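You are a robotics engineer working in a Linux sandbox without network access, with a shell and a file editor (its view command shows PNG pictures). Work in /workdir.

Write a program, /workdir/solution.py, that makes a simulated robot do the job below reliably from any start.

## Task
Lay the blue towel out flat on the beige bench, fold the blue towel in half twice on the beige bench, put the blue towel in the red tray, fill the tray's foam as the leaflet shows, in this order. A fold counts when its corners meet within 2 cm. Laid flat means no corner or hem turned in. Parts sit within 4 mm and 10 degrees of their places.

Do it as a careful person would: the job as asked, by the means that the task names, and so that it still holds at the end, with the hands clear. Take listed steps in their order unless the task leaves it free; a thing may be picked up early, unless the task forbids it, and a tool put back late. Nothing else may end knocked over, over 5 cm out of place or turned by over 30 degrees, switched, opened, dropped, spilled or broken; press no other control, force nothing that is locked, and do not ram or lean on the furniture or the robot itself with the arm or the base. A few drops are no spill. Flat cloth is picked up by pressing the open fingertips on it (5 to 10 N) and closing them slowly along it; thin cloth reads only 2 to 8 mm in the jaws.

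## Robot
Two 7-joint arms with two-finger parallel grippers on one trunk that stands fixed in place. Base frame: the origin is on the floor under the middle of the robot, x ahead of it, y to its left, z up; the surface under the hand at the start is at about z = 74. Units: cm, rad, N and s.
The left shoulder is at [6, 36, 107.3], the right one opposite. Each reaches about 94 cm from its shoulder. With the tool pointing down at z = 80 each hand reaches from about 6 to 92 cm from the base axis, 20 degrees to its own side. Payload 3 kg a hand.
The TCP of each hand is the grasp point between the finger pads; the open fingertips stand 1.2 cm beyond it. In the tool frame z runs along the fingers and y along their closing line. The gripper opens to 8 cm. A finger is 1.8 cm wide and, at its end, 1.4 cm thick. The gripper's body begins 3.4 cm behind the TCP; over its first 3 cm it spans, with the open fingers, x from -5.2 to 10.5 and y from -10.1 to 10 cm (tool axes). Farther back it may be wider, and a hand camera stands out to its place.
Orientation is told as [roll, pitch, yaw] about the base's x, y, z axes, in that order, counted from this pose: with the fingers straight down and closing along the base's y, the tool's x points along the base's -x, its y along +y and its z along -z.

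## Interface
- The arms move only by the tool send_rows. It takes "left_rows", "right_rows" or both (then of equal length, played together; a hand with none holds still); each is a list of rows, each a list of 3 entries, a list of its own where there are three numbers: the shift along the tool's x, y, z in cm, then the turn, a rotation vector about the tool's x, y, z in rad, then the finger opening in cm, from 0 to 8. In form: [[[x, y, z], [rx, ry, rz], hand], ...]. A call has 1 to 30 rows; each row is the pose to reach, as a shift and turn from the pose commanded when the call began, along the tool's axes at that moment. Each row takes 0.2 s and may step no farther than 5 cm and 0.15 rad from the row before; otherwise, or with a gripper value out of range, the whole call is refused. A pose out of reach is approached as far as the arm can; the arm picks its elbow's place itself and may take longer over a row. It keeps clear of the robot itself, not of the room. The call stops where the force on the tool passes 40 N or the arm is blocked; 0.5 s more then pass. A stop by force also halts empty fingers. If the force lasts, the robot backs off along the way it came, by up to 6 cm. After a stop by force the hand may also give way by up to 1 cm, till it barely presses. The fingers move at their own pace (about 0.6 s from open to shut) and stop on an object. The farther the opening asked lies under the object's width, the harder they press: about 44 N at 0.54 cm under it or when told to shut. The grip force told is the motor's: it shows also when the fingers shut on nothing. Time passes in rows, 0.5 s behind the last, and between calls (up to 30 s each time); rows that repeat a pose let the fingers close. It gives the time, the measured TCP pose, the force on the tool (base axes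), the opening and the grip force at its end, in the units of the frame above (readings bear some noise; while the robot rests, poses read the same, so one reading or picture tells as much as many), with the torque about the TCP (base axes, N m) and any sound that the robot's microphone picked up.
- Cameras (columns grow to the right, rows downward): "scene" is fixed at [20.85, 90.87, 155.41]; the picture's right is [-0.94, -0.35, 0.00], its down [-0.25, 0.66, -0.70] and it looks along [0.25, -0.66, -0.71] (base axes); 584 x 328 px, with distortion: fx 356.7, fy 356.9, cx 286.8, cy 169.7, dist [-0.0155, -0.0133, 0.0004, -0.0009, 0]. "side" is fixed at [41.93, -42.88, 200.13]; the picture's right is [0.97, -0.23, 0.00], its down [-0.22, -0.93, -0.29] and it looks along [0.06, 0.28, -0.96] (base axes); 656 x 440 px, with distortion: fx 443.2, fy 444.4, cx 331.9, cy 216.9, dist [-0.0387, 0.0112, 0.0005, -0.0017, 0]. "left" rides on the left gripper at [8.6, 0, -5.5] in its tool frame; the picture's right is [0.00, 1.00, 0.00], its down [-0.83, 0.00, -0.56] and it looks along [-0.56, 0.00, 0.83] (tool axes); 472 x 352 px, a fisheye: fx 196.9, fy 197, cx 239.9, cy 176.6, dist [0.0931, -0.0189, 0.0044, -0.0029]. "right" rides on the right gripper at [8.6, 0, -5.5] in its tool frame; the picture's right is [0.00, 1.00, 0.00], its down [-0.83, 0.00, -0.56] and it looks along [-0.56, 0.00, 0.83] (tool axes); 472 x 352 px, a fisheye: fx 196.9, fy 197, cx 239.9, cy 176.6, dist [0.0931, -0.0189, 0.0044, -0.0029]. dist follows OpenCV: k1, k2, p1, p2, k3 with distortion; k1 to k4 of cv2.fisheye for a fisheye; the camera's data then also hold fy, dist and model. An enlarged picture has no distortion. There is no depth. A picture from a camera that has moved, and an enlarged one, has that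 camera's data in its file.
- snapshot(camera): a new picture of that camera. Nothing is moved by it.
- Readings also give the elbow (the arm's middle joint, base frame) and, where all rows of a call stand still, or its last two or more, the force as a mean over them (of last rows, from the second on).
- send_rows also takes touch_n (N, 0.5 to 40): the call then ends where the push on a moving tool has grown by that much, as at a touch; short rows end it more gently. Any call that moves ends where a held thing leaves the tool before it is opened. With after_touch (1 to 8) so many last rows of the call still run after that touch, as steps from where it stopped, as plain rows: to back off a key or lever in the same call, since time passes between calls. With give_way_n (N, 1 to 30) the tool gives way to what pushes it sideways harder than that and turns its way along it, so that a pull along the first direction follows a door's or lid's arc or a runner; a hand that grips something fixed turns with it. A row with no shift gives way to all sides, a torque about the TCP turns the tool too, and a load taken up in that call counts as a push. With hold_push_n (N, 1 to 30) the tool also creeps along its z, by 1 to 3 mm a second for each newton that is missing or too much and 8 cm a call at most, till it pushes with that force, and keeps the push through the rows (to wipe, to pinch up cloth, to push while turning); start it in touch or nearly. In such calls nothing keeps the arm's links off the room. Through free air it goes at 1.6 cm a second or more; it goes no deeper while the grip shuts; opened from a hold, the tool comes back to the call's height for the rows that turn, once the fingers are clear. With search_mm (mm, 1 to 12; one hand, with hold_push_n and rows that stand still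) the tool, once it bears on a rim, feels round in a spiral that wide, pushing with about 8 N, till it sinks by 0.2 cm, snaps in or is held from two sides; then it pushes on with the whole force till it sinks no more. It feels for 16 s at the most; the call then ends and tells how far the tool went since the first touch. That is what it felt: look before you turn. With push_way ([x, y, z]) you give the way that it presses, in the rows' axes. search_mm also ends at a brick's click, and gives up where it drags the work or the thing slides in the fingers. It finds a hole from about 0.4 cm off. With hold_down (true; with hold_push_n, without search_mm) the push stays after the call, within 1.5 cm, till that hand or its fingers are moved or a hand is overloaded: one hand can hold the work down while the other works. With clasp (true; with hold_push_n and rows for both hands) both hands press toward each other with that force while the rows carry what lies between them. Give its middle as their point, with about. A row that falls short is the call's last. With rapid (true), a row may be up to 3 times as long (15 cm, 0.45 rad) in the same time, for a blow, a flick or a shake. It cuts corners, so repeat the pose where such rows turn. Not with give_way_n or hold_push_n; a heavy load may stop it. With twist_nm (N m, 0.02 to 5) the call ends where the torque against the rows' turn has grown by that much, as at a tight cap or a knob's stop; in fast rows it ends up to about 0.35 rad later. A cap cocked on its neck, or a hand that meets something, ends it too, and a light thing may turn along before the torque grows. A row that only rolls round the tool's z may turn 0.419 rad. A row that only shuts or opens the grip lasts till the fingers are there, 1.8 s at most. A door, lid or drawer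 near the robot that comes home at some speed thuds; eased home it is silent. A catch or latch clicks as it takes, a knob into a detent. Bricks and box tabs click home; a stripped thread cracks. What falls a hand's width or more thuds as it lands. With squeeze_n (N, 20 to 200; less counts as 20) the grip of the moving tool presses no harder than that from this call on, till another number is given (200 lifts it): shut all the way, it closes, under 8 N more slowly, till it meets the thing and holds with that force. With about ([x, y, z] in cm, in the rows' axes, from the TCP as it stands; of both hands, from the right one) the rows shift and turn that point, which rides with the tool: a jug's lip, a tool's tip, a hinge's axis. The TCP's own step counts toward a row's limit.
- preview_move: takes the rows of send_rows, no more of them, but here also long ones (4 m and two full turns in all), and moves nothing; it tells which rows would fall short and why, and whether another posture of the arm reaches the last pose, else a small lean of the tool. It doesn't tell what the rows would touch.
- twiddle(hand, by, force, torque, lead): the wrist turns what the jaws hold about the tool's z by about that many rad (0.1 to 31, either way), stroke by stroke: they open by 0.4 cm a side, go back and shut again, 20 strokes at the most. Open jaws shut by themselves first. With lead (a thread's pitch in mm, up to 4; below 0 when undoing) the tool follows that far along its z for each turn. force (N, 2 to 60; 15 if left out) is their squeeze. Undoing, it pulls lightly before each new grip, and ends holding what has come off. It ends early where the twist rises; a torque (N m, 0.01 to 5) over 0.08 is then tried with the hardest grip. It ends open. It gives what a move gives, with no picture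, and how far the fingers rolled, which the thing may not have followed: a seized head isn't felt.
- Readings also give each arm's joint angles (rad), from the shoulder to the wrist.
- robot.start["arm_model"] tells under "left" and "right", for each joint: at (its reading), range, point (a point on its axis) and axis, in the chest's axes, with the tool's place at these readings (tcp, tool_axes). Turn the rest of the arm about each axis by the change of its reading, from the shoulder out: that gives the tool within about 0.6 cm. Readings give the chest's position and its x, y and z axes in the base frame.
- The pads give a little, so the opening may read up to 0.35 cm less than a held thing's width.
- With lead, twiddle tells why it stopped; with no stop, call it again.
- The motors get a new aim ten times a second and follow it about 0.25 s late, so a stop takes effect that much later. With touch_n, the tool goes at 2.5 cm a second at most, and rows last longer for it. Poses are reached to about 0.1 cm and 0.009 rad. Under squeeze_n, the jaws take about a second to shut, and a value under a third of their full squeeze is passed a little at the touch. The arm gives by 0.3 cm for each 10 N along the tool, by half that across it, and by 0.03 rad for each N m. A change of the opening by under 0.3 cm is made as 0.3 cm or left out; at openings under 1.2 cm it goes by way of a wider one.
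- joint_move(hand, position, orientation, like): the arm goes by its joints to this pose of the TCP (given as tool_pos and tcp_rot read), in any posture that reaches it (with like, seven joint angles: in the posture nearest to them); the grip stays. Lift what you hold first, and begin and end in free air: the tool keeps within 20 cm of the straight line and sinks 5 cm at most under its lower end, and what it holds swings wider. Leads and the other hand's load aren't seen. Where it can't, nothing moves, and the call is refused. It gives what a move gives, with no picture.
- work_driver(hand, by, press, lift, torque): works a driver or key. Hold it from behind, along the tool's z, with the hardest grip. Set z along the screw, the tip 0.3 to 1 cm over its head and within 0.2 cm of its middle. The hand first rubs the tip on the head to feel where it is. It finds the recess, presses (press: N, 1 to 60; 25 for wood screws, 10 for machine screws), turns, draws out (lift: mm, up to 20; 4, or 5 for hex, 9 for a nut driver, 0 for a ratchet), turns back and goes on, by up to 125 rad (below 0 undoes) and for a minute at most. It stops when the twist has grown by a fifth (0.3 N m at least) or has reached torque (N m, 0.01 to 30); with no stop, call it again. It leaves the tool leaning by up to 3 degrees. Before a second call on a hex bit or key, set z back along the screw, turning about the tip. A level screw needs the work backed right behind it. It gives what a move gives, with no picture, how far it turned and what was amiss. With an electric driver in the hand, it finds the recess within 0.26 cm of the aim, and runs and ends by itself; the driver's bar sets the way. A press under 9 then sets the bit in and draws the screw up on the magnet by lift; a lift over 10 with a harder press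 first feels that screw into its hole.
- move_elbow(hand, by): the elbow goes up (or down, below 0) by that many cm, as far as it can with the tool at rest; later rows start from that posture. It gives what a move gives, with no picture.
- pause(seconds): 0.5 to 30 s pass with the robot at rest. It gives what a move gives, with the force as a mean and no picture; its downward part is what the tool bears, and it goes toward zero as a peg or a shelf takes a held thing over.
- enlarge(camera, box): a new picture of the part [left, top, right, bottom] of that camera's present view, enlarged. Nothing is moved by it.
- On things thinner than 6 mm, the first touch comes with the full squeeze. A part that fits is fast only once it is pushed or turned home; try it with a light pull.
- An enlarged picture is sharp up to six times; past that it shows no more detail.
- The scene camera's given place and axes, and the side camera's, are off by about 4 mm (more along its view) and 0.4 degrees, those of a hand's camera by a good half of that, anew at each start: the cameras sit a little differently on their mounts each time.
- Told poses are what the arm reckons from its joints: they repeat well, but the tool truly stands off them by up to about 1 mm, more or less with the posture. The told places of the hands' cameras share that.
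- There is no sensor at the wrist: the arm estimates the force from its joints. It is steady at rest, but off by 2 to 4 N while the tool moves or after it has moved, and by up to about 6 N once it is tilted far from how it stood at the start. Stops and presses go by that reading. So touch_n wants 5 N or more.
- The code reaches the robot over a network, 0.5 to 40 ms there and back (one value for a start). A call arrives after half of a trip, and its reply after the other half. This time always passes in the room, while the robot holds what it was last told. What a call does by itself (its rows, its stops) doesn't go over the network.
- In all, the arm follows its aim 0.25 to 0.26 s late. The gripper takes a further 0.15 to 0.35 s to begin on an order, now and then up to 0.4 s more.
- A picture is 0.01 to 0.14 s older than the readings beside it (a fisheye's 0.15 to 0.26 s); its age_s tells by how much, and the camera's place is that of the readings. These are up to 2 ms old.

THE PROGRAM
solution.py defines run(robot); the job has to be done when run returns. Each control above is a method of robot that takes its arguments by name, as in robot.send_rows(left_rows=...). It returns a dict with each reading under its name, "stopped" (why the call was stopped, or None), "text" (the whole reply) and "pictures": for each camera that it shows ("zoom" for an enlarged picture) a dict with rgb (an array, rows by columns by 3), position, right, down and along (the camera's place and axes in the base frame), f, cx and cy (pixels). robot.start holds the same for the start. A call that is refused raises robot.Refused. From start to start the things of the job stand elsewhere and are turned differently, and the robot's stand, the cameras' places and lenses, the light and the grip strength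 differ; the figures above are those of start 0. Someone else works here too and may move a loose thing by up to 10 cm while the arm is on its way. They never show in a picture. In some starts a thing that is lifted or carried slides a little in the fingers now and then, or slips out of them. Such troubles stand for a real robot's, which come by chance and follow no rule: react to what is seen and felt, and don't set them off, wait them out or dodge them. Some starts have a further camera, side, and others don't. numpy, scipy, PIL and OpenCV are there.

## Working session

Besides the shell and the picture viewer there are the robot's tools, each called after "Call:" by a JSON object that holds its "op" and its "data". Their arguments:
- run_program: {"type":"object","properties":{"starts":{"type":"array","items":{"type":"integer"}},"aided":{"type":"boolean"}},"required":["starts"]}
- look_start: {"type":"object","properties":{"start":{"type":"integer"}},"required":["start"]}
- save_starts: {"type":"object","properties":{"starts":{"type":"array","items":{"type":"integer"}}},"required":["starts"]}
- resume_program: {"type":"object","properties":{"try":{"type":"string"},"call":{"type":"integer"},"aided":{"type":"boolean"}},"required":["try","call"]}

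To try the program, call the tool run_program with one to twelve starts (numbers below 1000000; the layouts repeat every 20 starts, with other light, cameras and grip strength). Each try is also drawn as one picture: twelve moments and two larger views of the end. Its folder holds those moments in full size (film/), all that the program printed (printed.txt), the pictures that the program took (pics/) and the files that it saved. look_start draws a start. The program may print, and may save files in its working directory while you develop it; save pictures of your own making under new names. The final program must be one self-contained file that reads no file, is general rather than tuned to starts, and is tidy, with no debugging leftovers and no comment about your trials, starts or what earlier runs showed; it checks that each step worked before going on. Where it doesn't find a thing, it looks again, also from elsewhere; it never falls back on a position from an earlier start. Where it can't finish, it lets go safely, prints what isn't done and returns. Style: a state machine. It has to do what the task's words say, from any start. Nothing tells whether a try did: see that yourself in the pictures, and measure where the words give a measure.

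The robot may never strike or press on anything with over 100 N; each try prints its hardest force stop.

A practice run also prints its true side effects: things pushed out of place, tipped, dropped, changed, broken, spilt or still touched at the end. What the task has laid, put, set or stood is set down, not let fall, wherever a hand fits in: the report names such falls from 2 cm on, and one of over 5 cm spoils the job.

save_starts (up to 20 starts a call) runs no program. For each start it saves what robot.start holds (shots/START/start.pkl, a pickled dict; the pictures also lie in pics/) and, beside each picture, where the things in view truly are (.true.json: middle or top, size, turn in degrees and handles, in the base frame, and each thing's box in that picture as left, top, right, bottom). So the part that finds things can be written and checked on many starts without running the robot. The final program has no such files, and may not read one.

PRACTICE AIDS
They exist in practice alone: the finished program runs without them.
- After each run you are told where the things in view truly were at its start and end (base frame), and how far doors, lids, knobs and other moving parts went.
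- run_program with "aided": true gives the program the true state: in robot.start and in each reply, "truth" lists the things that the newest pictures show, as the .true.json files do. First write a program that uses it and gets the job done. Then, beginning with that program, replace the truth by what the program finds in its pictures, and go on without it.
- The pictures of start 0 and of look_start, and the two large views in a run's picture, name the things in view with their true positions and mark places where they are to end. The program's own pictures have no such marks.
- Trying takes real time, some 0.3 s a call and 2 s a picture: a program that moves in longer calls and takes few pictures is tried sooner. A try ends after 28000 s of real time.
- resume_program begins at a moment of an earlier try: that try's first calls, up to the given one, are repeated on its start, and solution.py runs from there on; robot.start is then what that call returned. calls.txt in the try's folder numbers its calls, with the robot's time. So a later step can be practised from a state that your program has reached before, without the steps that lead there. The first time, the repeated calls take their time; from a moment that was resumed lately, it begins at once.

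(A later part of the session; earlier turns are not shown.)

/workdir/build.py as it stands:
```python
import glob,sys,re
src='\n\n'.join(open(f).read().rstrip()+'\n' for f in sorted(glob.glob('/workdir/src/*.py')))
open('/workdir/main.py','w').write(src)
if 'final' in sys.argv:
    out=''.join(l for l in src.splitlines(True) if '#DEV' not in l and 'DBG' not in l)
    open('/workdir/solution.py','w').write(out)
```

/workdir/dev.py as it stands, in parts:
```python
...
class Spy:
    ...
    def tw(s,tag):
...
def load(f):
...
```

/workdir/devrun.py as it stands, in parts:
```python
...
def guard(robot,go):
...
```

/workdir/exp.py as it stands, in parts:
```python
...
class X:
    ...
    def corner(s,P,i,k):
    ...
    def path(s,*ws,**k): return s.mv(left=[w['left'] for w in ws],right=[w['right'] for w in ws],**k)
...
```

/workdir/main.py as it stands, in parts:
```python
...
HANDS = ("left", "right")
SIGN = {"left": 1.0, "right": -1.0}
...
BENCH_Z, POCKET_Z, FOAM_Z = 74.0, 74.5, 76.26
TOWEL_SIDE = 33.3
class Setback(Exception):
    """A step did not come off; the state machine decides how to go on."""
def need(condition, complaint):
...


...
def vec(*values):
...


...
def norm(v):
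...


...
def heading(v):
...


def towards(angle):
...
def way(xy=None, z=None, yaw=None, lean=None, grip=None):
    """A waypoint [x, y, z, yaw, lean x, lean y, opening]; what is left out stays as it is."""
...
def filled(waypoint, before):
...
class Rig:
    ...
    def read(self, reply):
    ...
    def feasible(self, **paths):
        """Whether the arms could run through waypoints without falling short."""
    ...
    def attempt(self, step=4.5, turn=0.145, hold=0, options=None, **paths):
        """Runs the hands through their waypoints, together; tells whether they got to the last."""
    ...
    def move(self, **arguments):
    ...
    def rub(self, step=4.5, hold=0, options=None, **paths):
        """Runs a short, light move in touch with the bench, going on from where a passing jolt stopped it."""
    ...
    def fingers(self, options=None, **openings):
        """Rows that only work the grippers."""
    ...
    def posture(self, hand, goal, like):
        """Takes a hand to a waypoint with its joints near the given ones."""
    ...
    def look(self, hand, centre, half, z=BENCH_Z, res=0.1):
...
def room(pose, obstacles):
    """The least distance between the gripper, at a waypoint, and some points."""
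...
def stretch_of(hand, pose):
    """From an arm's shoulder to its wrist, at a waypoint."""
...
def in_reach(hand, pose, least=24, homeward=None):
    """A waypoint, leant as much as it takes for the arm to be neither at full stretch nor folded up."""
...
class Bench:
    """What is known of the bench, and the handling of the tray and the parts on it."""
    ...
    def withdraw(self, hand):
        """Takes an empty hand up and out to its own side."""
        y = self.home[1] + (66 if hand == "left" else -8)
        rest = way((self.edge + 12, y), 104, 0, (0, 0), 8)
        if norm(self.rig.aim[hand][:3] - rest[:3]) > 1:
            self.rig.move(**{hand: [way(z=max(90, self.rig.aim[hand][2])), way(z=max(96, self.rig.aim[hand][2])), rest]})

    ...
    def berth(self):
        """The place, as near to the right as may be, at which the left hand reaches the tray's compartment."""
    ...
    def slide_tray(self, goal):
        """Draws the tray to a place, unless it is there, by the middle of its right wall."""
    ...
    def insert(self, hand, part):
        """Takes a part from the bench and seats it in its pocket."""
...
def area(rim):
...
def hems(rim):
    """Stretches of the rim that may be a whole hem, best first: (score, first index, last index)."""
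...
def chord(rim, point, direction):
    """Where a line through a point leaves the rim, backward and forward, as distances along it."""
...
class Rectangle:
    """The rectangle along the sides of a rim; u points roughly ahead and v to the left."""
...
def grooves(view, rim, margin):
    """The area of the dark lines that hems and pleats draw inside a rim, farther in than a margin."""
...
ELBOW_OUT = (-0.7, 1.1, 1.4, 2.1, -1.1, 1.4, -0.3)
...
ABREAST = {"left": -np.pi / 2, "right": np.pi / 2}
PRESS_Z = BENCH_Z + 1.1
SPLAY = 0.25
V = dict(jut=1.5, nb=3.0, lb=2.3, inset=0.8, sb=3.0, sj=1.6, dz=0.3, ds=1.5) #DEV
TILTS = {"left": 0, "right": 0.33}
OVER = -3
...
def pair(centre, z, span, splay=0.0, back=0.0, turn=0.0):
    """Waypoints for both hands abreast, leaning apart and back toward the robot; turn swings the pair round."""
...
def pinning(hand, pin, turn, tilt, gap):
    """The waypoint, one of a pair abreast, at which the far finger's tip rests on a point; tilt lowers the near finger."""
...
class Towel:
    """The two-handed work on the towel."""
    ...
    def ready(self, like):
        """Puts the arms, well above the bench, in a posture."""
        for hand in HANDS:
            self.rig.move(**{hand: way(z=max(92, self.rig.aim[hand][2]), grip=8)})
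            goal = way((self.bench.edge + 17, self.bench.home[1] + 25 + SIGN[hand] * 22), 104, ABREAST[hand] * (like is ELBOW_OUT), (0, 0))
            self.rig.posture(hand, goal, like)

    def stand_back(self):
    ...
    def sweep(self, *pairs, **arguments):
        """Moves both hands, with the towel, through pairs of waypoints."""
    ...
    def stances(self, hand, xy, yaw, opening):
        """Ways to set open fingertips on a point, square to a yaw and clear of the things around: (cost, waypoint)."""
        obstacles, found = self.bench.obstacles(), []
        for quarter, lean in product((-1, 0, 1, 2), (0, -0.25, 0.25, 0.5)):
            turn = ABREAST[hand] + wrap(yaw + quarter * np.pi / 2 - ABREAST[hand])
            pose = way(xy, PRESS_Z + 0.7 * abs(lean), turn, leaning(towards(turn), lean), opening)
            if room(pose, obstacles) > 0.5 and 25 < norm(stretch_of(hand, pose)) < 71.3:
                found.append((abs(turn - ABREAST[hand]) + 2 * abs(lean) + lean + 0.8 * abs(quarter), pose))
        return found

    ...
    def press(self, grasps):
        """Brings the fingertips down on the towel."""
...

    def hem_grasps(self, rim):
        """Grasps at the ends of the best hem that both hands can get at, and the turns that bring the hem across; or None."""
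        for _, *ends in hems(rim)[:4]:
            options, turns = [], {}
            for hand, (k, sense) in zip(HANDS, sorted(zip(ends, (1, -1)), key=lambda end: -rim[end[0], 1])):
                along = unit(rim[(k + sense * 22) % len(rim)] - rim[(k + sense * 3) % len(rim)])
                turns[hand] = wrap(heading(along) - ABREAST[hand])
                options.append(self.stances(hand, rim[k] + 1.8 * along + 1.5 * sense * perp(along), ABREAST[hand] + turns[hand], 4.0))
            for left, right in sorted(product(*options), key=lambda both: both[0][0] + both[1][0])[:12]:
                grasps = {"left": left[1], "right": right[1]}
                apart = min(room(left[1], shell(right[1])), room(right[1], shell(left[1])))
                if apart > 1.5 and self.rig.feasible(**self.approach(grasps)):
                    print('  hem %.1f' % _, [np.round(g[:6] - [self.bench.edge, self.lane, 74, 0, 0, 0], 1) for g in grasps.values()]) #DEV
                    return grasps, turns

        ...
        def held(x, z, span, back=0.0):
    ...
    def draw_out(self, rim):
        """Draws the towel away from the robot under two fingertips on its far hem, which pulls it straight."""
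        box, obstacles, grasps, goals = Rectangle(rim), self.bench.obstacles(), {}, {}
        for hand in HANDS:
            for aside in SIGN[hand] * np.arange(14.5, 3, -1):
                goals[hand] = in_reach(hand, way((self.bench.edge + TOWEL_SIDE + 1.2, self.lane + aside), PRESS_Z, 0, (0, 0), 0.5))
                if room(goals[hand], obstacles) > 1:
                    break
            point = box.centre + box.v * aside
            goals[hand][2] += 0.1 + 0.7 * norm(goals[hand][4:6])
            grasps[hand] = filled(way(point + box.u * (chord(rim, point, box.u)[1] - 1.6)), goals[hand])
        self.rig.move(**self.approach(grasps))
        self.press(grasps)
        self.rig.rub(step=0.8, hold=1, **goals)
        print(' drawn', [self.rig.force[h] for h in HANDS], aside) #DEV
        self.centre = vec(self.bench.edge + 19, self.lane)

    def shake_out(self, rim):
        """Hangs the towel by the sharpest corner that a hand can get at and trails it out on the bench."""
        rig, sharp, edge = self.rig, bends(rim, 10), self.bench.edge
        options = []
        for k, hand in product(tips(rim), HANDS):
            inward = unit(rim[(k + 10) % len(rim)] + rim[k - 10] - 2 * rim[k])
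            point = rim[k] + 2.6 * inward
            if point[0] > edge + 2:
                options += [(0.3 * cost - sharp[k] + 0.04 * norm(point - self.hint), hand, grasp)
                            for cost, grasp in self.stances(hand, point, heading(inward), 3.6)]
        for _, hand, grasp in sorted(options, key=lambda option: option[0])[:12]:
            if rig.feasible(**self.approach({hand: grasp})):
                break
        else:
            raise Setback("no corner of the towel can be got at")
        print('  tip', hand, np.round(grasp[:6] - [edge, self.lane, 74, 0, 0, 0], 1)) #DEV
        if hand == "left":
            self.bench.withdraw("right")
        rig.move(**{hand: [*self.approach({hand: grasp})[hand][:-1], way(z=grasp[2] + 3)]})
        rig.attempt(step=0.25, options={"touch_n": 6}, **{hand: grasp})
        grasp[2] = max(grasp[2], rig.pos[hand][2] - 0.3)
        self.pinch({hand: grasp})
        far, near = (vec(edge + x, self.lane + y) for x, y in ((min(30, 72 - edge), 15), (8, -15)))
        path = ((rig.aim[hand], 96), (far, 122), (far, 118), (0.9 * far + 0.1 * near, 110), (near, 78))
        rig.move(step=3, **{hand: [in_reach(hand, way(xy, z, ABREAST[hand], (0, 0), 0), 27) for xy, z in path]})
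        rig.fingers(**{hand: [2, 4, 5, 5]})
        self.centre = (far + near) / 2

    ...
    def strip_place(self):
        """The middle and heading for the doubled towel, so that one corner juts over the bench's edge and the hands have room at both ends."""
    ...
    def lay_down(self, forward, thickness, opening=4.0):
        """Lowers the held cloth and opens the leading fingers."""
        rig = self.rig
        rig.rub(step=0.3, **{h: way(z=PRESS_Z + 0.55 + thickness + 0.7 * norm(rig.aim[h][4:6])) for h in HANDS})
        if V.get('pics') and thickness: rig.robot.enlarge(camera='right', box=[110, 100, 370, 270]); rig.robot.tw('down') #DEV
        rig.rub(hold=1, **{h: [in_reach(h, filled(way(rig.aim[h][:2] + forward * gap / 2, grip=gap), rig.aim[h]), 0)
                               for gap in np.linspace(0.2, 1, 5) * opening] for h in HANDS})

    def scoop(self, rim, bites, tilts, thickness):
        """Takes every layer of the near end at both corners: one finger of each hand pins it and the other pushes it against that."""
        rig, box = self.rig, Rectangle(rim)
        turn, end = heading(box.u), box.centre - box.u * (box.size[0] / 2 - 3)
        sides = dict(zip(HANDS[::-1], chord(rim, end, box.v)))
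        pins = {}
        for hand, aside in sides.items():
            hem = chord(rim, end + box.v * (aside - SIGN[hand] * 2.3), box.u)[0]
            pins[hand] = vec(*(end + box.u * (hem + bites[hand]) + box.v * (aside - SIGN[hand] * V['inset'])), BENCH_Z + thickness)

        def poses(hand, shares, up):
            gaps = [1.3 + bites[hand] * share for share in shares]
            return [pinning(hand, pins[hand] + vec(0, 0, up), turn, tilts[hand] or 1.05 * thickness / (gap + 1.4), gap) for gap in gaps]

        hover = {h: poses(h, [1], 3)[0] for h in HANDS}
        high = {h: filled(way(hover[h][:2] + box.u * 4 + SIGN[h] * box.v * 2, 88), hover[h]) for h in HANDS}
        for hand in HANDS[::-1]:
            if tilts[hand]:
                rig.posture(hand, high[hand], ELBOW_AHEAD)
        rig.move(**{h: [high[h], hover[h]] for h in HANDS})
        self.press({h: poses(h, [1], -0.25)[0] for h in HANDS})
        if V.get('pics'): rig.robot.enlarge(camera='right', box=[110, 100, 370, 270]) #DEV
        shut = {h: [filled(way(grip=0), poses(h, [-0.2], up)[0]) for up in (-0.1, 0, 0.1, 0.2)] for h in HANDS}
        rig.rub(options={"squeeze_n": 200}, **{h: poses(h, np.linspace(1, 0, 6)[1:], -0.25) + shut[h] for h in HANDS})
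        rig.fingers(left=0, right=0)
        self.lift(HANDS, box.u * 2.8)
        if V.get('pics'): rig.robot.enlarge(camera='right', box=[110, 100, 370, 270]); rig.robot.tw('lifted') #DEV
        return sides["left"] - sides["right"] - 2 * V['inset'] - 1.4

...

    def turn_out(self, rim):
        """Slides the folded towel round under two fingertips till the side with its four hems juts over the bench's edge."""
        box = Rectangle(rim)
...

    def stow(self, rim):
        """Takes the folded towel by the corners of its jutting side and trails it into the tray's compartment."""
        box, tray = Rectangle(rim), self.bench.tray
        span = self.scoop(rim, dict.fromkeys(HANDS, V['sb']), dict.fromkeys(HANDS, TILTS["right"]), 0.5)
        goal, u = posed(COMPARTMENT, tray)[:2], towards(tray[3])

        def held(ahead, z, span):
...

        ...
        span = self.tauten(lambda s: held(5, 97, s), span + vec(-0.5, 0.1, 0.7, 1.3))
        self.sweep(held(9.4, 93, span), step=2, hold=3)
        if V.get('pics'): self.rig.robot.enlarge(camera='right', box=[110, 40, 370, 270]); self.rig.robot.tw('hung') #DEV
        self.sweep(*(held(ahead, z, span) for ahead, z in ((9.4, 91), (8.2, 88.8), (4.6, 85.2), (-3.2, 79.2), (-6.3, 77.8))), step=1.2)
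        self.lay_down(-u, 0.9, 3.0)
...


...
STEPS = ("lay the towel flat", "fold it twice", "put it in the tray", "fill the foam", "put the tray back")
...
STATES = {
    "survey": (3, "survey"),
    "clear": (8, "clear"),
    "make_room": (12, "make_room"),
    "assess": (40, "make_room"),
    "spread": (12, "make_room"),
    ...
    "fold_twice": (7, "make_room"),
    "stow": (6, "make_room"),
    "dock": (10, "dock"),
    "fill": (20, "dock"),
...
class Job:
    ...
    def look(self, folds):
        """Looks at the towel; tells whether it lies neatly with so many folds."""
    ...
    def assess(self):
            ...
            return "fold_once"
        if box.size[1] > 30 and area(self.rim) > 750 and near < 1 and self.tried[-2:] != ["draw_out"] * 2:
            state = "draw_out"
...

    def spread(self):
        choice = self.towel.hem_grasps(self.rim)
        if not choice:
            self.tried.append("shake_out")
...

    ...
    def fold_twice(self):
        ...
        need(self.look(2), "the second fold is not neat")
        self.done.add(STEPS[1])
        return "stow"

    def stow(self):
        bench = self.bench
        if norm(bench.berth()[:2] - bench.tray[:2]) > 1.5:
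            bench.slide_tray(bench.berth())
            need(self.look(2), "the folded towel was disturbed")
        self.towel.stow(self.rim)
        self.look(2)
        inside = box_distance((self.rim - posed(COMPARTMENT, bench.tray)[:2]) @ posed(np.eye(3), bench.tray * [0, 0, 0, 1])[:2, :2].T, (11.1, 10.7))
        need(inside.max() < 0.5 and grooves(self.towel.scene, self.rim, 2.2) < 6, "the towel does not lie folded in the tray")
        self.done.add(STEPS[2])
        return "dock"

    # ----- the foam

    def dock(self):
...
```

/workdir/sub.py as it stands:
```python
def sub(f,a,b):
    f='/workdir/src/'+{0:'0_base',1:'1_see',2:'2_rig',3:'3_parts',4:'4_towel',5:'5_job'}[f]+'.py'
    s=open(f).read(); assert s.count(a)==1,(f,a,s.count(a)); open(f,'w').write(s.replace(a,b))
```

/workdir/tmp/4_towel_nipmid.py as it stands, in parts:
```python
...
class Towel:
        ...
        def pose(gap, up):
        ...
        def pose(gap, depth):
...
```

```bash
cd /workdir; cat > tmp/ed1.py <<'EOF'
import sys; sys.path.insert(0,'/workdir')
from sub import sub
import re
# ---- ready
sub(4,'''        for hand in HANDS:
            self.rig.move(**{hand: way(z=max(92, self.rig.aim[hand][2]), grip=8)})
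            goal = way((self.bench.edge + 17, self.bench.home[1] + 25 + SIGN[hand] * 22), 104, ABREAST[hand] * (like is ELBOW_OUT), (0, 0))
            self.rig.posture(hand, goal, like)
''','''        rig, waiting = self.rig, set(HANDS)
        for hand in HANDS * 2:
            if hand in waiting:
                place = (self.bench.edge + 17, self.bench.home[1] + 25 + SIGN[hand] * 22)
                with suppress(rig.robot.Refused):
                    rig.attempt(**{hand: way(z=max(92, rig.aim[hand][2]), grip=8)})
                    rig.posture(hand, way(place, 104, ABREAST[hand] * (like is ELBOW_OUT), (0, 0)), like)
                    waiting.remove(hand)
        need(not waiting, "an arm cannot get into its posture")
''')
sub(3,'''        y = self.home[1] + (66 if hand == "left" else -8)
        rest = way((self.edge + 12, y), 104, 0, (0, 0), 8)
''','''        y = self.home[1] + 66 if hand == "left" else min(self.home[1] - 8, -42)
        rest = way((max(self.edge + 12, 42), y), 104, 0, (0, 0), 8)
''')
# ---- stances on the bench only
sub(4,'''            if room(pose, obstacles) > 0.5 and 25 < norm(stretch_of(hand, pose)) < 71.3:
''','''            on_bench = xy[0] - self.bench.edge > max(2, 0.8 + abs(np.sin(turn)) * (opening / 2 + 0.7))
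            if on_bench and room(pose, obstacles) > 0.5 and 25 < norm(stretch_of(hand, pose)) < 71.3:
''')
sub(4,'''            point = rim[k] + 2.6 * inward
            if point[0] > edge + 2:
                options += [(0.3 * cost - sharp[k] + 0.04 * norm(point - self.hint), hand, grasp)
                            for cost, grasp in self.stances(hand, point, heading(inward), 3.6)]
''','''            point = rim[k] + 2.6 * inward
            options += [(0.3 * cost - sharp[k] + 0.04 * norm(point - self.hint), hand, grasp)
                        for cost, grasp in self.stances(hand, point, heading(inward), 3.6)]
''')
sub(4,'''    def hem_grasps(self, rim):
        """Grasps at the ends of the best hem that both hands can get at, and the turns that bring the hem across; or None."""
        for _, *ends in hems(rim)[:4]:
''','''    def hem_grasps(self, rim, candidates):
        """Grasps at the ends of the first hem that both hands can get at, and the turns that bring it across; or None."""
        for _, *ends in candidates:
''')
# ---- draw_out
sub(4,'''            for aside in SIGN[hand] * np.arange(14.5, 3, -1):
                goals[hand] = in_reach(hand, way((self.bench.edge + TOWEL_SIDE + 1.2, self.lane + aside), PRESS_Z, 0, (0, 0), 0.5))
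                if room(goals[hand], obstacles) > 1:
                    break
            point = box.centre + box.v * aside
            goals[hand][2] += 0.1 + 0.7 * norm(goals[hand][4:6])
            grasps[hand] = filled(way(point + box.u * (chord(rim, point, box.u)[1] - 1.6)), goals[hand])
''','''            for aside in SIGN[hand] * np.arange(min(box.size[1] / 2 - 2, 14.5), 3, -1):
                goal = in_reach(hand, way((self.bench.edge + TOWEL_SIDE + 1.2, self.lane + aside), PRESS_Z, 0, (0, 0), 0.5))
                goal[2] += 0.1 + 0.7 * norm(goal[4:6])
                point = box.centre + box.v * aside
                grasps[hand], goals[hand] = filled(way(point + box.u * (chord(rim, point, box.u)[1] - 1.6)), goal), goal
                if min(room(goal, obstacles), room(grasps[hand], obstacles)) > 1:
                    break
''')
# ---- lag-free release
sub(4,'''        """Lowers the held cloth and opens the leading fingers."""''','''        """Lowers the held cloth and opens the leading fingers; the hands move and open by turns, as grippers lag."""''')
sub(4,'''        rig.rub(hold=1, **{h: [in_reach(h, filled(way(rig.aim[h][:2] + forward * gap / 2, grip=gap), rig.aim[h]), 0)
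                               for gap in np.linspace(0.2, 1, 5) * opening] for h in HANDS})
''','''        paths = {h: [] for h in HANDS}
        for hand, gap in product(HANDS, np.linspace(1.3, opening, 4)):
            paths[hand] += [way(grip=gap), in_reach(hand, filled(way(rig.aim[hand][:2] + forward * gap / 2, grip=gap), rig.aim[hand]), 0)]
        rig.rub(hold=1, **paths)
        if V.get('pics') and thickness: rig.robot.enlarge(camera='right', box=[110, 100, 370, 270]); rig.robot.tw('open') #DEV
''')
# ---- lag-free scoop
sub(4,'''        def poses(hand, shares, up):
            gaps = [1.3 + bites[hand] * share for share in shares]
            return [pinning(hand, pins[hand] + vec(0, 0, up), turn, tilts[hand] or 1.05 * thickness / (gap + 1.4), gap) for gap in gaps]

        hover = {h: poses(h, [1], 3)[0] for h in HANDS}
''','''        def pose(hand, gap, up=-0.25):
            return pinning(hand, pins[hand] + vec(0, 0, up), turn, tilts[hand] or 1.05 * thickness / (gap + 1.4), gap)

        gaps = {h: np.linspace(1.3 + bites[h], 1.3, 7) for h in HANDS}
        hover = {h: pose(h, gaps[h][0], 3) for h in HANDS}
''')
sub(4,'''        self.press({h: poses(h, [1], -0.25)[0] for h in HANDS})
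        if V.get('pics'): rig.robot.enlarge(camera='right', box=[110, 100, 370, 270]) #DEV
        shut = {h: [filled(way(grip=0), poses(h, [-0.2], up)[0]) for up in (-0.1, 0, 0.1, 0.2)] for h in HANDS}
        rig.rub(options={"squeeze_n": 200}, **{h: poses(h, np.linspace(1, 0, 6)[1:], -0.25) + shut[h] for h in HANDS})
        rig.fingers(left=0, right=0)
''','''        self.press({h: pose(h, gaps[h][0]) for h in HANDS})
        if V.get('pics'): rig.robot.enlarge(camera='right', box=[110, 100, 370, 270]); rig.robot.tw('pinned') #DEV
        rig.rub(options={"squeeze_n": 200}, **{h: [filled(way(grip=grip), pose(h, gap)) for wider, gap in zip(gaps[h], gaps[h][1:])
                                                   for grip in (wider, gap)] for h in HANDS})
        if V.get('pics'): rig.robot.enlarge(camera='right', box=[110, 100, 370, 270]); rig.robot.tw('narrow') #DEV
        rig.rub(**{h: [filled(way(grip=grip), pose(h, 0.4, up)) for grip, up in ((1.3, -0.1), (0, -0.1), (0, 0.1), (0, 0.2))] for h in HANDS})
        rig.fingers(left=0, right=0)
        if V.get('pics'): rig.robot.enlarge(camera='right', box=[110, 100, 370, 270]); rig.robot.tw('shut') #DEV
''')
# ---- turn_out
s=open('/workdir/src/4_towel.py').read()
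a=s.index('    def turn_out'); b=s.index('    def stow')
s=s[:a]+'''    def ledge(self, wish):
        """The y, near to a wish, at which both hands have room to take the folded towel at the bench's edge."""
        obstacles, options = self.bench.obstacles(), []
        for y in self.bench.tray[1] + np.arange(24, 46):
            grips = {h: pinning(h, vec(self.bench.edge + 1.3, y + SIGN[h] * 7.6, BENCH_Z), 0, TILT, 4.3) for h in HANDS}
            margins = [margin for h in HANDS for margin in ((norm(stretch_of(h, grips[h])) - 24) / 2, room(grips[h], obstacles))]
            options.append((min(*margins, 2) - 0.03 * abs(y - wish), y, margins))
        print('  ledge', max(options)[1] - wish, np.round(max(options)[2], 1)) #DEV
        return max(options)[1]

    def turn_out(self, rim):
        """Slides the folded towel round under all four fingertips till the side with its four hems juts over the bench's edge."""
        rig, box = self.rig, Rectangle(rim)
        goal = vec(self.bench.edge + box.size[1] / 2 - 2.1, self.ledge(box.centre[1] + 5))
        for twist, gap in ((0, 8), (-0.3, 8), (-0.6, 6), (0.3, 8), (-0.9, 6)):
            places = [pair(box.centre + (goal - box.centre) * k, PRESS_Z + 0.5 + 0.7 * SPLAY, 11.5, SPLAY, turn=twist + heading(box.v) * (1 - k))
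                      for k in np.linspace(0, 1, 11)]
            paths = {h: [filled(way(grip=gap), place[h]) for place in places] for h in HANDS}
            grasps = {h: paths[h][0] for h in HANDS}
            approach = self.approach(grasps)
            if max(norm(stretch_of(h, grasps[h])) for h in HANDS) < 71 and rig.feasible(**{h: approach[h] + paths[h][::2] for h in HANDS}):
                break
            print('  not', twist, [round(norm(stretch_of(h, grasps[h])), 1) for h in HANDS], getattr(rig, 'preview', '')[:200]) #DEV
        else:
            raise Setback("the folded towel is out of reach")
        rig.move(**approach)
        self.press(grasps)
        rig.rub(step=0.8, hold=1, **{h: paths[h][1:] for h in HANDS})
        print(' slid', twist, [rig.force[h] for h in HANDS]) #DEV
        self.centre = goal

'''+s[b:]
open('/workdir/src/4_towel.py','w').write(s)
sub(4,'TILTS = {"left": 0, "right": 0.33}','TILT = 0.33\nTILTS = {"left": 0, "right": TILT}')
sub(4,'dict.fromkeys(HANDS, TILTS["right"])','dict.fromkeys(HANDS, TILT)')
sub(4,'self.sweep(held(9.4, 93, span), step=2, hold=3)','self.sweep(held(8.5, 93, span), step=2, hold=3)')
sub(4,'((9.4, 91), (8.2, 88.8),','((8.5, 91), (7.8, 88.8),')
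# ---- job
sub(5,'''    "stow": (6, "make_room"),
''','''    "turn_out": (6, "make_room"),
    "stow": (6, "make_room"),
''')
sub(5,'''        if box.size[1] > 30 and area(self.rim) > 750 and near < 1 and self.tried[-2:] != ["draw_out"] * 2:''',
'''        if box.size[1] > 25 and area(self.rim) > 450 and near < 1 and self.tried[-2:] != ["draw_out"] * 2:''')
sub(5,'''        choice = self.towel.hem_grasps(self.rim)
''','''        """Takes the likeliest hem; of a towel that keeps a corner turned in, one that ends at that corner."""
        candidates = hems(self.rim)[:4]
        if area(self.rim) > 0.95 * TOWEL_SIDE ** 2:
            self.misses["flat"] += 1
            candidates = candidates if self.misses["flat"] % 2 else candidates[::-1]
        choice = self.towel.hem_grasps(self.rim, candidates)
''')
sub(5,'''        self.done.add(STEPS[1])
        return "stow"

    def stow(self):
        bench = self.bench
        if norm(bench.berth()[:2] - bench.tray[:2]) > 1.5:
            bench.slide_tray(bench.berth())
            need(self.look(2), "the folded towel was disturbed")
        self.towel.stow(self.rim)
        self.look(2)
''','''        self.done.add(STEPS[1])
        return "turn_out"

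    def turn_out(self):
        bench = self.bench
        if norm(bench.berth()[:2] - bench.tray[:2]) > 1.5:
            bench.slide_tray(bench.berth())
            need(self.look(2), "the folded towel was disturbed")
        self.towel.turn_out(self.rim)
        need(self.look(2) or V.get('lax'), "the folded towel has fanned out")
        return "stow"

    def stow(self):
        bench = self.bench
        self.towel.stow(self.rim)
        self.look(2)
''')
sub(5,'''        need(inside.max() < 0.5 and grooves(self.towel.scene, self.rim, 2.2) < 6, "the towel does not lie folded in the tray")
        self.done.add(STEPS[2])
''','''        need(inside.max() < 5, "the towel is not in the tray")
        if inside.max() < 0.5 and grooves(self.towel.scene, self.rim, 2.2) < 6:
            self.done.add(STEPS[2])
''')
EOF
python tmp/ed1.py && python build.py && cat > solution.py <<'EOF'
import sys
sys.path.insert(0,'/workdir')
from devrun import *
def run(robot): guard(robot,go)
def go(j,r):
    main.V['pics']=1; main.V['lax']=1
    j.dock=lambda: None
    main.STATES.update(spread=(4,'make_room'),fold_once=(2,'make_room'),shake_out=(3,'make_room'),tidy=(0,'tidy'))
    j.run()
EOF
cat > tmp/t_reach.py <<'EOF'
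import sys; sys.path.insert(0,'/workdir')
from main import *
np.set_printoptions(precision=1,suppress=True,linewidth=200)
L=[(36,-22.5),(36,-17.5),(41,-12.5),(46,-12.5),(46,-17.5),(31,-22.5),(31,-12.5),(26,-12.5),(31,-27.5),(41,-22.5),(36,-27.5),(36,-7.5),(26,-7.5),(41,-17.5)]
class R: pass
for e,ty in L:
    b=Bench(None); b.edge=e-.65; b.home=vec(e+20.5,ty-11.5,74,0); b.tray=b.home-vec(0,7,0,0); b.leaflet=vec(e+30,ty+25,74,0); b.parts={}
    t=Towel(None,b); print((e,ty),end=''); mid,turn=t.strip_place(); c=mid+towards(turn)*8.3; b.tray=b.berth(); y=t.ledge(c[1]+5)
    print('   c',c,'berth',b.tray[:2]-b.home[:2],[[round(float(norm(stretch_of(h,p))),1) for h,p in pair(c,75.8,11.5,SPLAY,turn=tw+turn+np.pi/2).items()] for tw in (0,-.3,-.6,-.9)])
EOF
python tmp/t_reach.py; python - <<'EOF'
import pickle
for n in (164,165,171,173,178,179):
    import glob
    f=sorted(glob.glob('/workdir/runs/061_start%d/state*.pkl'%n))[-1]; S=pickle.load(open(f,'rb'))['bench']; print(n,S['leaflet']-[S['edge'],S['home'][1]+11.5,0,0])
EOF
```

```text
(36, -22.5)  place [ 7.9  3.5 -1.4 -1.7]
  ledge 5.443779715674564 [ 3.3 20.   2.1  3. ]
   c [ 58.9 -12.4] berth [-7. -1.] [[54.1, 56.9], [54.0, 54.3], [54.8, 51.3], [56.5, 48.2]]
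(36, -17.5)  place [7.4 4.2 0.6 0.6]
  ledge 3.4437797156745624 [ 3.3 20.   2.1  3. ]
   c [ 58.9 -10.4] berth [-7. -6.] [[52.8, 57.5], [52.7, 54.8], [53.6, 51.8], [55.4, 48.7]]
(41, -12.5)  place [8.4 7.4 0.6 0.6]
  ledge 2.4437797156745633 [ 3.6 20.   4.8  2. ]
   c [63.9 -5.4] berth [-7. -6.] [[53.4, 63.8], [53.7, 61.0], [54.9, 57.9], [56.9, 54.8]]
(46, -12.5)  place [10.   9.4 -2.  -2. ]
  ledge 5.155792360437513 [ 4.1 20.   8.   2. ]
   c [69.2 -2.7] berth [-7.  -0.5] [[56.2, 70.1], [56.5, 67.3], [57.8, 64.3], [59.9, 61.2]]
(46, -17.5)  place [10.3  8.7 -4.  -4.4]
  ledge 7.155792360437513 [ 4.1 20.   8.   2. ]
   c [69.2 -4.7] berth [-7.   4.5] [[57.3, 69.4], [57.5, 66.7], [58.7, 63.6], [60.8, 60.5]]
(31, -22.5)  place [6.8 1.4 0.6 0.2]
  ledge 9.443779715674564 [ 1.5 20.   1.2  8.8]
   c [ 53.9 -14.9] berth [-7.  -5.5] [[52.5, 51.5], [52.2, 48.9], [52.8, 46.0], [54.3, 43.0]]
(31, -12.5)  place [4.2 4.1 1.  0.9]
  ledge 1.1557923604375127 [ 1.4 20.   1.4  1.3]
   c [54.2 -6.2] berth [ 0. -7.] [[46.7, 55.0], [46.5, 52.3], [47.3, 49.3], [48.9, 46.2]]
(26, -12.5)  place [2.3 3.2 1.  0.9]
  ledge 1.1557923604375127 [ 0.3 20.   0.3  1.3]
   c [49.2 -6.2] berth [ 0. -7.] [[43.4, 50.5], [43.0, 47.8], [43.6, 44.8], [45.0, 41.8]]
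(31, -27.5)  place [ 7.6  0.1 -2.  -2. ]
  ledge 12.155792360437513 [ 1.5 20.   1.2  8.8]
   c [ 54.2 -17.7] berth [-7.  -0.5] [[54.9, 51.5], [54.3, 49.1], [54.7, 46.3], [56.0, 43.3]]
(41, -22.5)  place [ 9.3  5.3 -4.  -4. ]
  ledge 7.155792360437513 [ 3.6 20.   4.8  2. ]
   c [ 64.2 -10.2] berth [-7.  4.] [[56.5, 63.0], [56.5, 60.4], [57.4, 57.4], [59.2, 54.3]]
(36, -27.5)  place [ 8.6  2.2 -4.  -4. ]
  ledge 8.15579236043751 [ 3.3 20.   2.1  3. ]
   c [ 59.2 -15.2] berth [-7.  4.] [[56.3, 56.9], [55.9, 54.4], [56.5, 51.5], [58.1, 48.5]]
(36, -7.5)  place [5.2 7.2 1.  0.9]
  ledge 1.155792360437513 [ 1.3 20.   4.3  1.3]
   c [59.2 -1.2] berth [ 0. -7.] [[47.4, 61.6], [47.5, 58.7], [48.6, 55.7], [50.6, 52.6]]
(26, -7.5)  place [1.1 5.3 1.  0.9]
  ledge -3.844207639562487 [ 0.3 17.8  0.3  0.3]
   c [49.2 -1.2] berth [ 0. -7.] [[40.0, 52.8], [39.8, 49.9], [40.6, 46.9], [42.3, 43.9]]
(41, -17.5)  place [ 8.8  6.7 -1.4 -1.7]
  ledge 4.443779715674563 [ 3.6 20.   4.8  2. ]
   c [63.9 -7.4] berth [-7. -1.] [[54.6, 63.1], [54.8, 60.4], [55.9, 57.3], [57.9, 54.2]]
164 [3.43516472e+01 3.68262767e+01 7.40000000e+01 3.00000000e-02]
165 [ 3.21675394e+01  3.76949723e+01  7.40000000e+01 -6.00000000e-02]
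171 [3.43739671e+01 3.76068699e+01 7.40000000e+01 1.00000000e-02]
173 [ 3.25955136e+01  3.80001571e+01  7.40000000e+01 -7.00000000e-02]
178 [ 3.41799080e+01  3.39922007e+01  7.40000000e+01 -2.00000000e-02]
179 [ 3.31839077e+01  3.41921607e+01  7.40000000e+01 -2.00000000e-02]
```

Call:
{"op": "run_program", "data": {"starts": [183,191,192,195,197,198], "aided": true}}

```text
start 183: the program ran to its end; ended at 640 s after 393 calls; force stops 1, the hardest at 40 N; side effects: shift towel on the floor; picture: runs/066_start183/film.png
truly, at the start (base frame, cm): blue towel middle [66.9, 10.0, 76.1], its own corners [[69.7, 12.5, 74.2], [77.3, 6.2, 75.2], [70.2, -2.2, 74.7], [57.8, 18.9, 74.1]], 28% lying open; beige bench top [69.7, 8.0, 74.0], turned -90.0 degrees; red tray top [73.0, -24.0, 74.4], turned -90.0 degrees; grease tin middle [59.9, 51.3, 75.8], turned -85.0 degrees; oil bottle middle [62.5, 29.2, 78.3], turned -119.0 degrees; threadlock bottle middle [59.4, 35.4, 77.5], turned -109.0 degrees; bit case middle [72.3, 26.9, 76.1], turned 150.0 degrees; earplug case middle [46.9, 34.3, 76.0], turned 5.0 degrees; air coupling middle [72.3, 51.7, 76.1], turned 49.0 degrees; red tray middle [66.5, -24.0, 75.5], turned -90.0 degrees; leaflet middle [84.9, 43.8, 88.3], turned -90.0 degrees
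truly, at the end (base frame, cm): blue towel middle [43.4, 11.3, 0.9], its own corners [[33.3, 2.2, 0.1], [29.5, 4.6, 0.1], [57.1, 5.7, 0.1], [40.3, 5.2, 3.8]], 36% lying open; beige bench top [69.7, 8.0, 74.0], turned -90.0 degrees; red tray top [73.2, -31.1, 74.4], turned -90.0 degrees; grease tin middle [59.9, 51.3, 75.8], turned -85.0 degrees; oil bottle middle [49.2, 59.1, 78.3], turned 30.0 degrees; threadlock bottle middle [59.4, 35.4, 77.5], turned -109.0 degrees; bit case middle [67.8, 40.8, 76.1], turned 0.0 degrees; earplug case middle [46.9, 34.3, 76.0], turned 5.0 degrees; air coupling middle [72.3, 51.7, 76.1], turned 49.0 degrees; leaflet middle [84.9, 43.8, 88.3], turned -90.0 degrees

start 191: the program ran to its end; ended at 399 s after 238 calls; force stops 25, the hardest at 40 N; side effects: none; picture: runs/066_start191/film.png
truly, at the start (base frame, cm): blue towel middle [54.0, -8.9, 76.1], its own corners [[58.1, -9.2, 74.1], [62.0, -15.4, 75.5], [52.7, -20.8, 74.1], [46.8, 2.0, 74.1]], 31% lying open; beige bench top [54.7, -7.0, 74.0], turned -90.0 degrees; red tray top [58.0, -39.0, 74.4], turned -90.0 degrees; grease tin middle [57.8, 27.8, 75.8], turned -38.0 degrees; oil bottle middle [34.1, 21.8, 78.3], turned 126.0 degrees; threadlock bottle middle [33.4, 8.6, 77.5], turned -24.0 degrees; bit case middle [34.2, 37.1, 76.1], turned -61.0 degrees; earplug case middle [43.2, 28.3, 76.0], turned -23.0 degrees; air coupling middle [44.8, 21.2, 76.1], turned 3.0 degrees; leaflet middle [71.4, 31.5, 88.3], turned -90.0 degrees; red tray middle [51.5, -39.0, 75.5], turned -90.0 degrees
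truly, at the end (base frame, cm): blue towel middle [46.3, -6.4, 74.2], its own corners [[28.1, -6.4, 75.8], [58.1, -20.6, 75.2], [59.5, -17.9, 74.1], [29.1, -6.7, 73.9]], 52% lying open; beige bench top [54.7, -7.0, 74.0], turned -90.0 degrees; red tray top [58.3, -45.9, 74.4], turned -90.0 degrees; grease tin middle [57.8, 27.8, 75.8], turned -38.0 degrees; oil bottle middle [34.1, 21.8, 78.3], turned 126.0 degrees; threadlock bottle middle [54.2, 17.8, 77.5], turned 4.0 degrees; bit case middle [34.2, 37.1, 76.1], turned -61.0 degrees; earplug case middle [43.2, 28.3, 76.0], turned -23.0 degrees; air coupling middle [44.8, 21.2, 76.1], turned 3.0 degrees; leaflet middle [71.4, 31.5, 88.3], turned -90.0 degrees

start 192: the program ran to its end; ended at 466 s after 242 calls; force stops 0; side effects: none; picture: runs/066_start192/film.png
truly, at the start (base frame, cm): blue towel middle [63.5, -3.5, 76.1], its own corners [[67.1, -3.1, 74.1], [70.2, -11.8, 75.5], [66.6, -14.6, 74.1], [56.4, 3.5, 74.1]], 29% lying open; beige bench top [64.7, -2.0, 74.0], turned -90.0 degrees; red tray top [68.0, -34.0, 74.4], turned -90.0 degrees; grease tin middle [54.4, 40.2, 75.8], turned 97.0 degrees; oil bottle middle [64.9, 21.8, 78.3], turned -133.0 degrees; threadlock bottle middle [64.4, 31.1, 77.5], turned 169.0 degrees; bit case middle [54.6, 22.9, 76.1], turned -159.0 degrees; earplug case middle [56.0, 15.2, 76.0], turned -138.0 degrees; air coupling middle [63.6, 12.0, 76.1], turned 0.0 degrees; leaflet middle [81.4, 36.5, 88.3], turned -90.0 degrees; red tray middle [61.5, -34.0, 75.5], turned -90.0 degrees
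truly, at the end (base frame, cm): blue towel middle [56.7, -0.9, 74.2], its own corners [[38.1, -1.2, 74.8], [69.0, -14.1, 75.5], [69.4, -14.8, 74.1], [38.6, -2.3, 73.7]], 52% lying open; beige bench top [64.7, -2.0, 74.0], turned -90.0 degrees; red tray top [68.1, -40.3, 74.4], turned -90.0 degrees; grease tin middle [54.4, 40.2, 75.8], turned 97.0 degrees; oil bottle middle [64.9, 21.8, 78.3], turned -133.0 degrees; threadlock bottle middle [64.4, 31.1, 77.5], turned 169.0 degrees; bit case middle [54.6, 22.9, 76.1], turned -159.0 degrees; earplug case middle [46.9, 33.4, 76.0], turned -180.0 degrees; air coupling middle [44.0, 23.5, 76.1], turned -44.0 degrees; leaflet middle [81.4, 36.5, 88.3], turned -90.0 degrees

start 195: the program ran to its end; ended at 483 s after 316 calls; force stops 1, the hardest at 40 N; side effects: shift towel on the floor; picture: runs/066_start195/film.png
truly, at the start (base frame, cm): blue towel middle [54.9, 10.3, 75.9], its own corners [[59.3, 9.2, 74.1], [63.2, 4.1, 75.4], [54.4, -2.1, 74.1], [46.9, 20.6, 74.1]], 32% lying open; beige bench top [59.7, 13.0, 74.0], turned -90.0 degrees; red tray top [63.0, -19.0, 74.4], turned -90.0 degrees; grease tin middle [53.4, 60.8, 75.8], turned -99.0 degrees; oil bottle middle [50.8, 53.4, 78.3], turned 99.0 degrees; threadlock bottle middle [39.9, 39.5, 77.5], turned 91.0 degrees; bit case middle [47.2, 32.0, 76.1], turned 30.0 degrees; earplug case middle [47.8, 39.2, 76.0], turned -80.0 degrees; air coupling middle [51.2, 46.2, 76.1], turned 64.0 degrees; red tray middle [56.5, -19.0, 75.5], turned -90.0 degrees; leaflet middle [72.8, 46.3, 88.3], turned -89.0 degrees
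truly, at the end (base frame, cm): blue towel middle [35.6, 8.2, 1.7], its own corners [[26.4, 5.4, 0.4], [32.2, 17.9, 0.1], [36.4, 18.3, 0.3], [26.5, -2.5, 0.5]], 25% lying open; beige bench top [59.7, 13.0, 74.0], turned -90.0 degrees; red tray top [63.1, -26.0, 74.4], turned -90.0 degrees; grease tin middle [53.4, 60.8, 75.8], turned -99.0 degrees; oil bottle middle [50.8, 53.4, 78.3], turned 99.0 degrees; threadlock bottle middle [39.9, 39.5, 77.5], turned 91.0 degrees; bit case middle [39.4, 59.5, 76.1], turned 180.0 degrees; earplug case middle [47.8, 39.2, 76.0], turned -80.0 degrees; air coupling middle [51.2, 46.2, 76.1], turned 64.0 degrees; leaflet middle [72.8, 46.3, 88.3], turned -89.0 degrees

start 197: the program ran to its end; ended at 208 s after 262 calls; force stops 0; side effects: none; picture: runs/066_start197/film.png
truly, at the start (base frame, cm): blue towel middle [55.0, 3.4, 76.0], its own corners [[57.7, 6.4, 74.1], [66.2, 2.1, 75.9], [62.4, -7.3, 74.1], [41.3, 8.3, 74.1]], 34% lying open; beige bench top [49.7, 8.0, 74.0], turned -90.0 degrees; red tray top [53.0, -24.0, 74.4], turned -90.0 degrees; grease tin middle [48.9, 43.4, 75.8], turned 54.0 degrees; oil bottle middle [34.1, 40.8, 78.3], turned 172.0 degrees; threadlock bottle middle [39.1, 27.9, 77.5], turned -106.0 degrees; bit case middle [36.5, 50.0, 76.1], turned 0.0 degrees; earplug case middle [34.4, 31.3, 76.0], turned 15.0 degrees; air coupling middle [33.4, 14.4, 76.1], turned -70.0 degrees; leaflet middle [64.3, 44.8, 88.3], turned -84.0 degrees; red tray middle [46.5, -24.0, 75.5], turned -90.0 degrees
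truly, at the end (base frame, cm): blue towel middle [55.0, 3.4, 76.0], its own corners [[57.7, 6.4, 74.1], [66.2, 2.1, 75.9], [62.4, -7.3, 74.1], [41.3, 8.3, 74.1]], 34% lying open; beige bench top [49.7, 8.0, 74.0], turned -90.0 degrees; red tray top [53.0, -24.0, 74.4], turned -90.0 degrees; grease tin middle [48.9, 43.4, 75.8], turned 54.0 degrees; oil bottle middle [34.1, 40.8, 78.3], turned 172.0 degrees; threadlock bottle middle [36.0, 37.1, 75.1], turned -14.0 degrees; bit case middle [36.5, 50.0, 76.1], turned 0.0 degrees; earplug case middle [34.4, 31.3, 76.0], turned 15.0 degrees; air coupling middle [33.4, 14.4, 76.1], turned -70.0 degrees; red tray middle [46.5, -24.0, 75.5], turned -90.0 degrees; cross brace middle [43.5, -74.0, 73.7], turned -90.0 degrees

start 198: the program ran to its end; ended at 330 s after 251 calls; force stops 0; side effects: shift towel on the floor; picture: runs/066_start198/film.png
truly, at the start (base frame, cm): blue towel middle [56.2, 10.2, 75.9], its own corners [[58.0, 13.7, 74.1], [65.6, 10.5, 74.1], [64.9, 1.8, 75.0], [44.5, 12.8, 74.1]], 31% lying open; beige bench top [49.8, 13.0, 74.0], turned -90.0 degrees; red tray top [53.0, -19.0, 74.4], turned -90.0 degrees; grease tin middle [40.0, 40.3, 75.8], turned -160.0 degrees; oil bottle middle [32.1, 32.5, 78.3], turned -145.0 degrees; threadlock bottle middle [41.5, 29.6, 77.5], turned -128.0 degrees; bit case middle [37.6, 50.3, 76.1], turned 25.0 degrees; earplug case middle [47.3, 24.5, 76.0], turned 139.0 degrees; air coupling middle [55.1, 56.3, 76.1], turned -89.0 degrees; red tray middle [46.5, -19.0, 75.5], turned -90.0 degrees; leaflet middle [66.9, 47.7, 88.3], turned -91.0 degrees
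truly, at the end (base frame, cm): blue towel middle [25.9, -0.6, 3.4], its own corners [[29.4, -0.2, 0.1], [15.6, 9.0, 4.8], [14.8, -9.7, 4.7], [24.2, -12.8, 2.4]], 30% lying open; beige bench top [49.8, 13.0, 74.0], turned -90.0 degrees; red tray top [53.2, -26.3, 74.4], turned -90.0 degrees; grease tin middle [40.0, 40.3, 75.8], turned -160.0 degrees; oil bottle middle [31.6, 62.6, 78.3], turned -170.0 degrees; threadlock bottle middle [49.0, 37.3, 77.5], turned -147.0 degrees; bit case middle [37.6, 50.3, 76.1], turned 25.0 degrees; earplug case middle [47.9, 47.8, 76.0], turned 89.0 degrees; air coupling middle [55.1, 56.3, 76.1], turned -89.0 degrees; leaflet middle [66.9, 47.7, 88.3], turned -91.0 degrees
```

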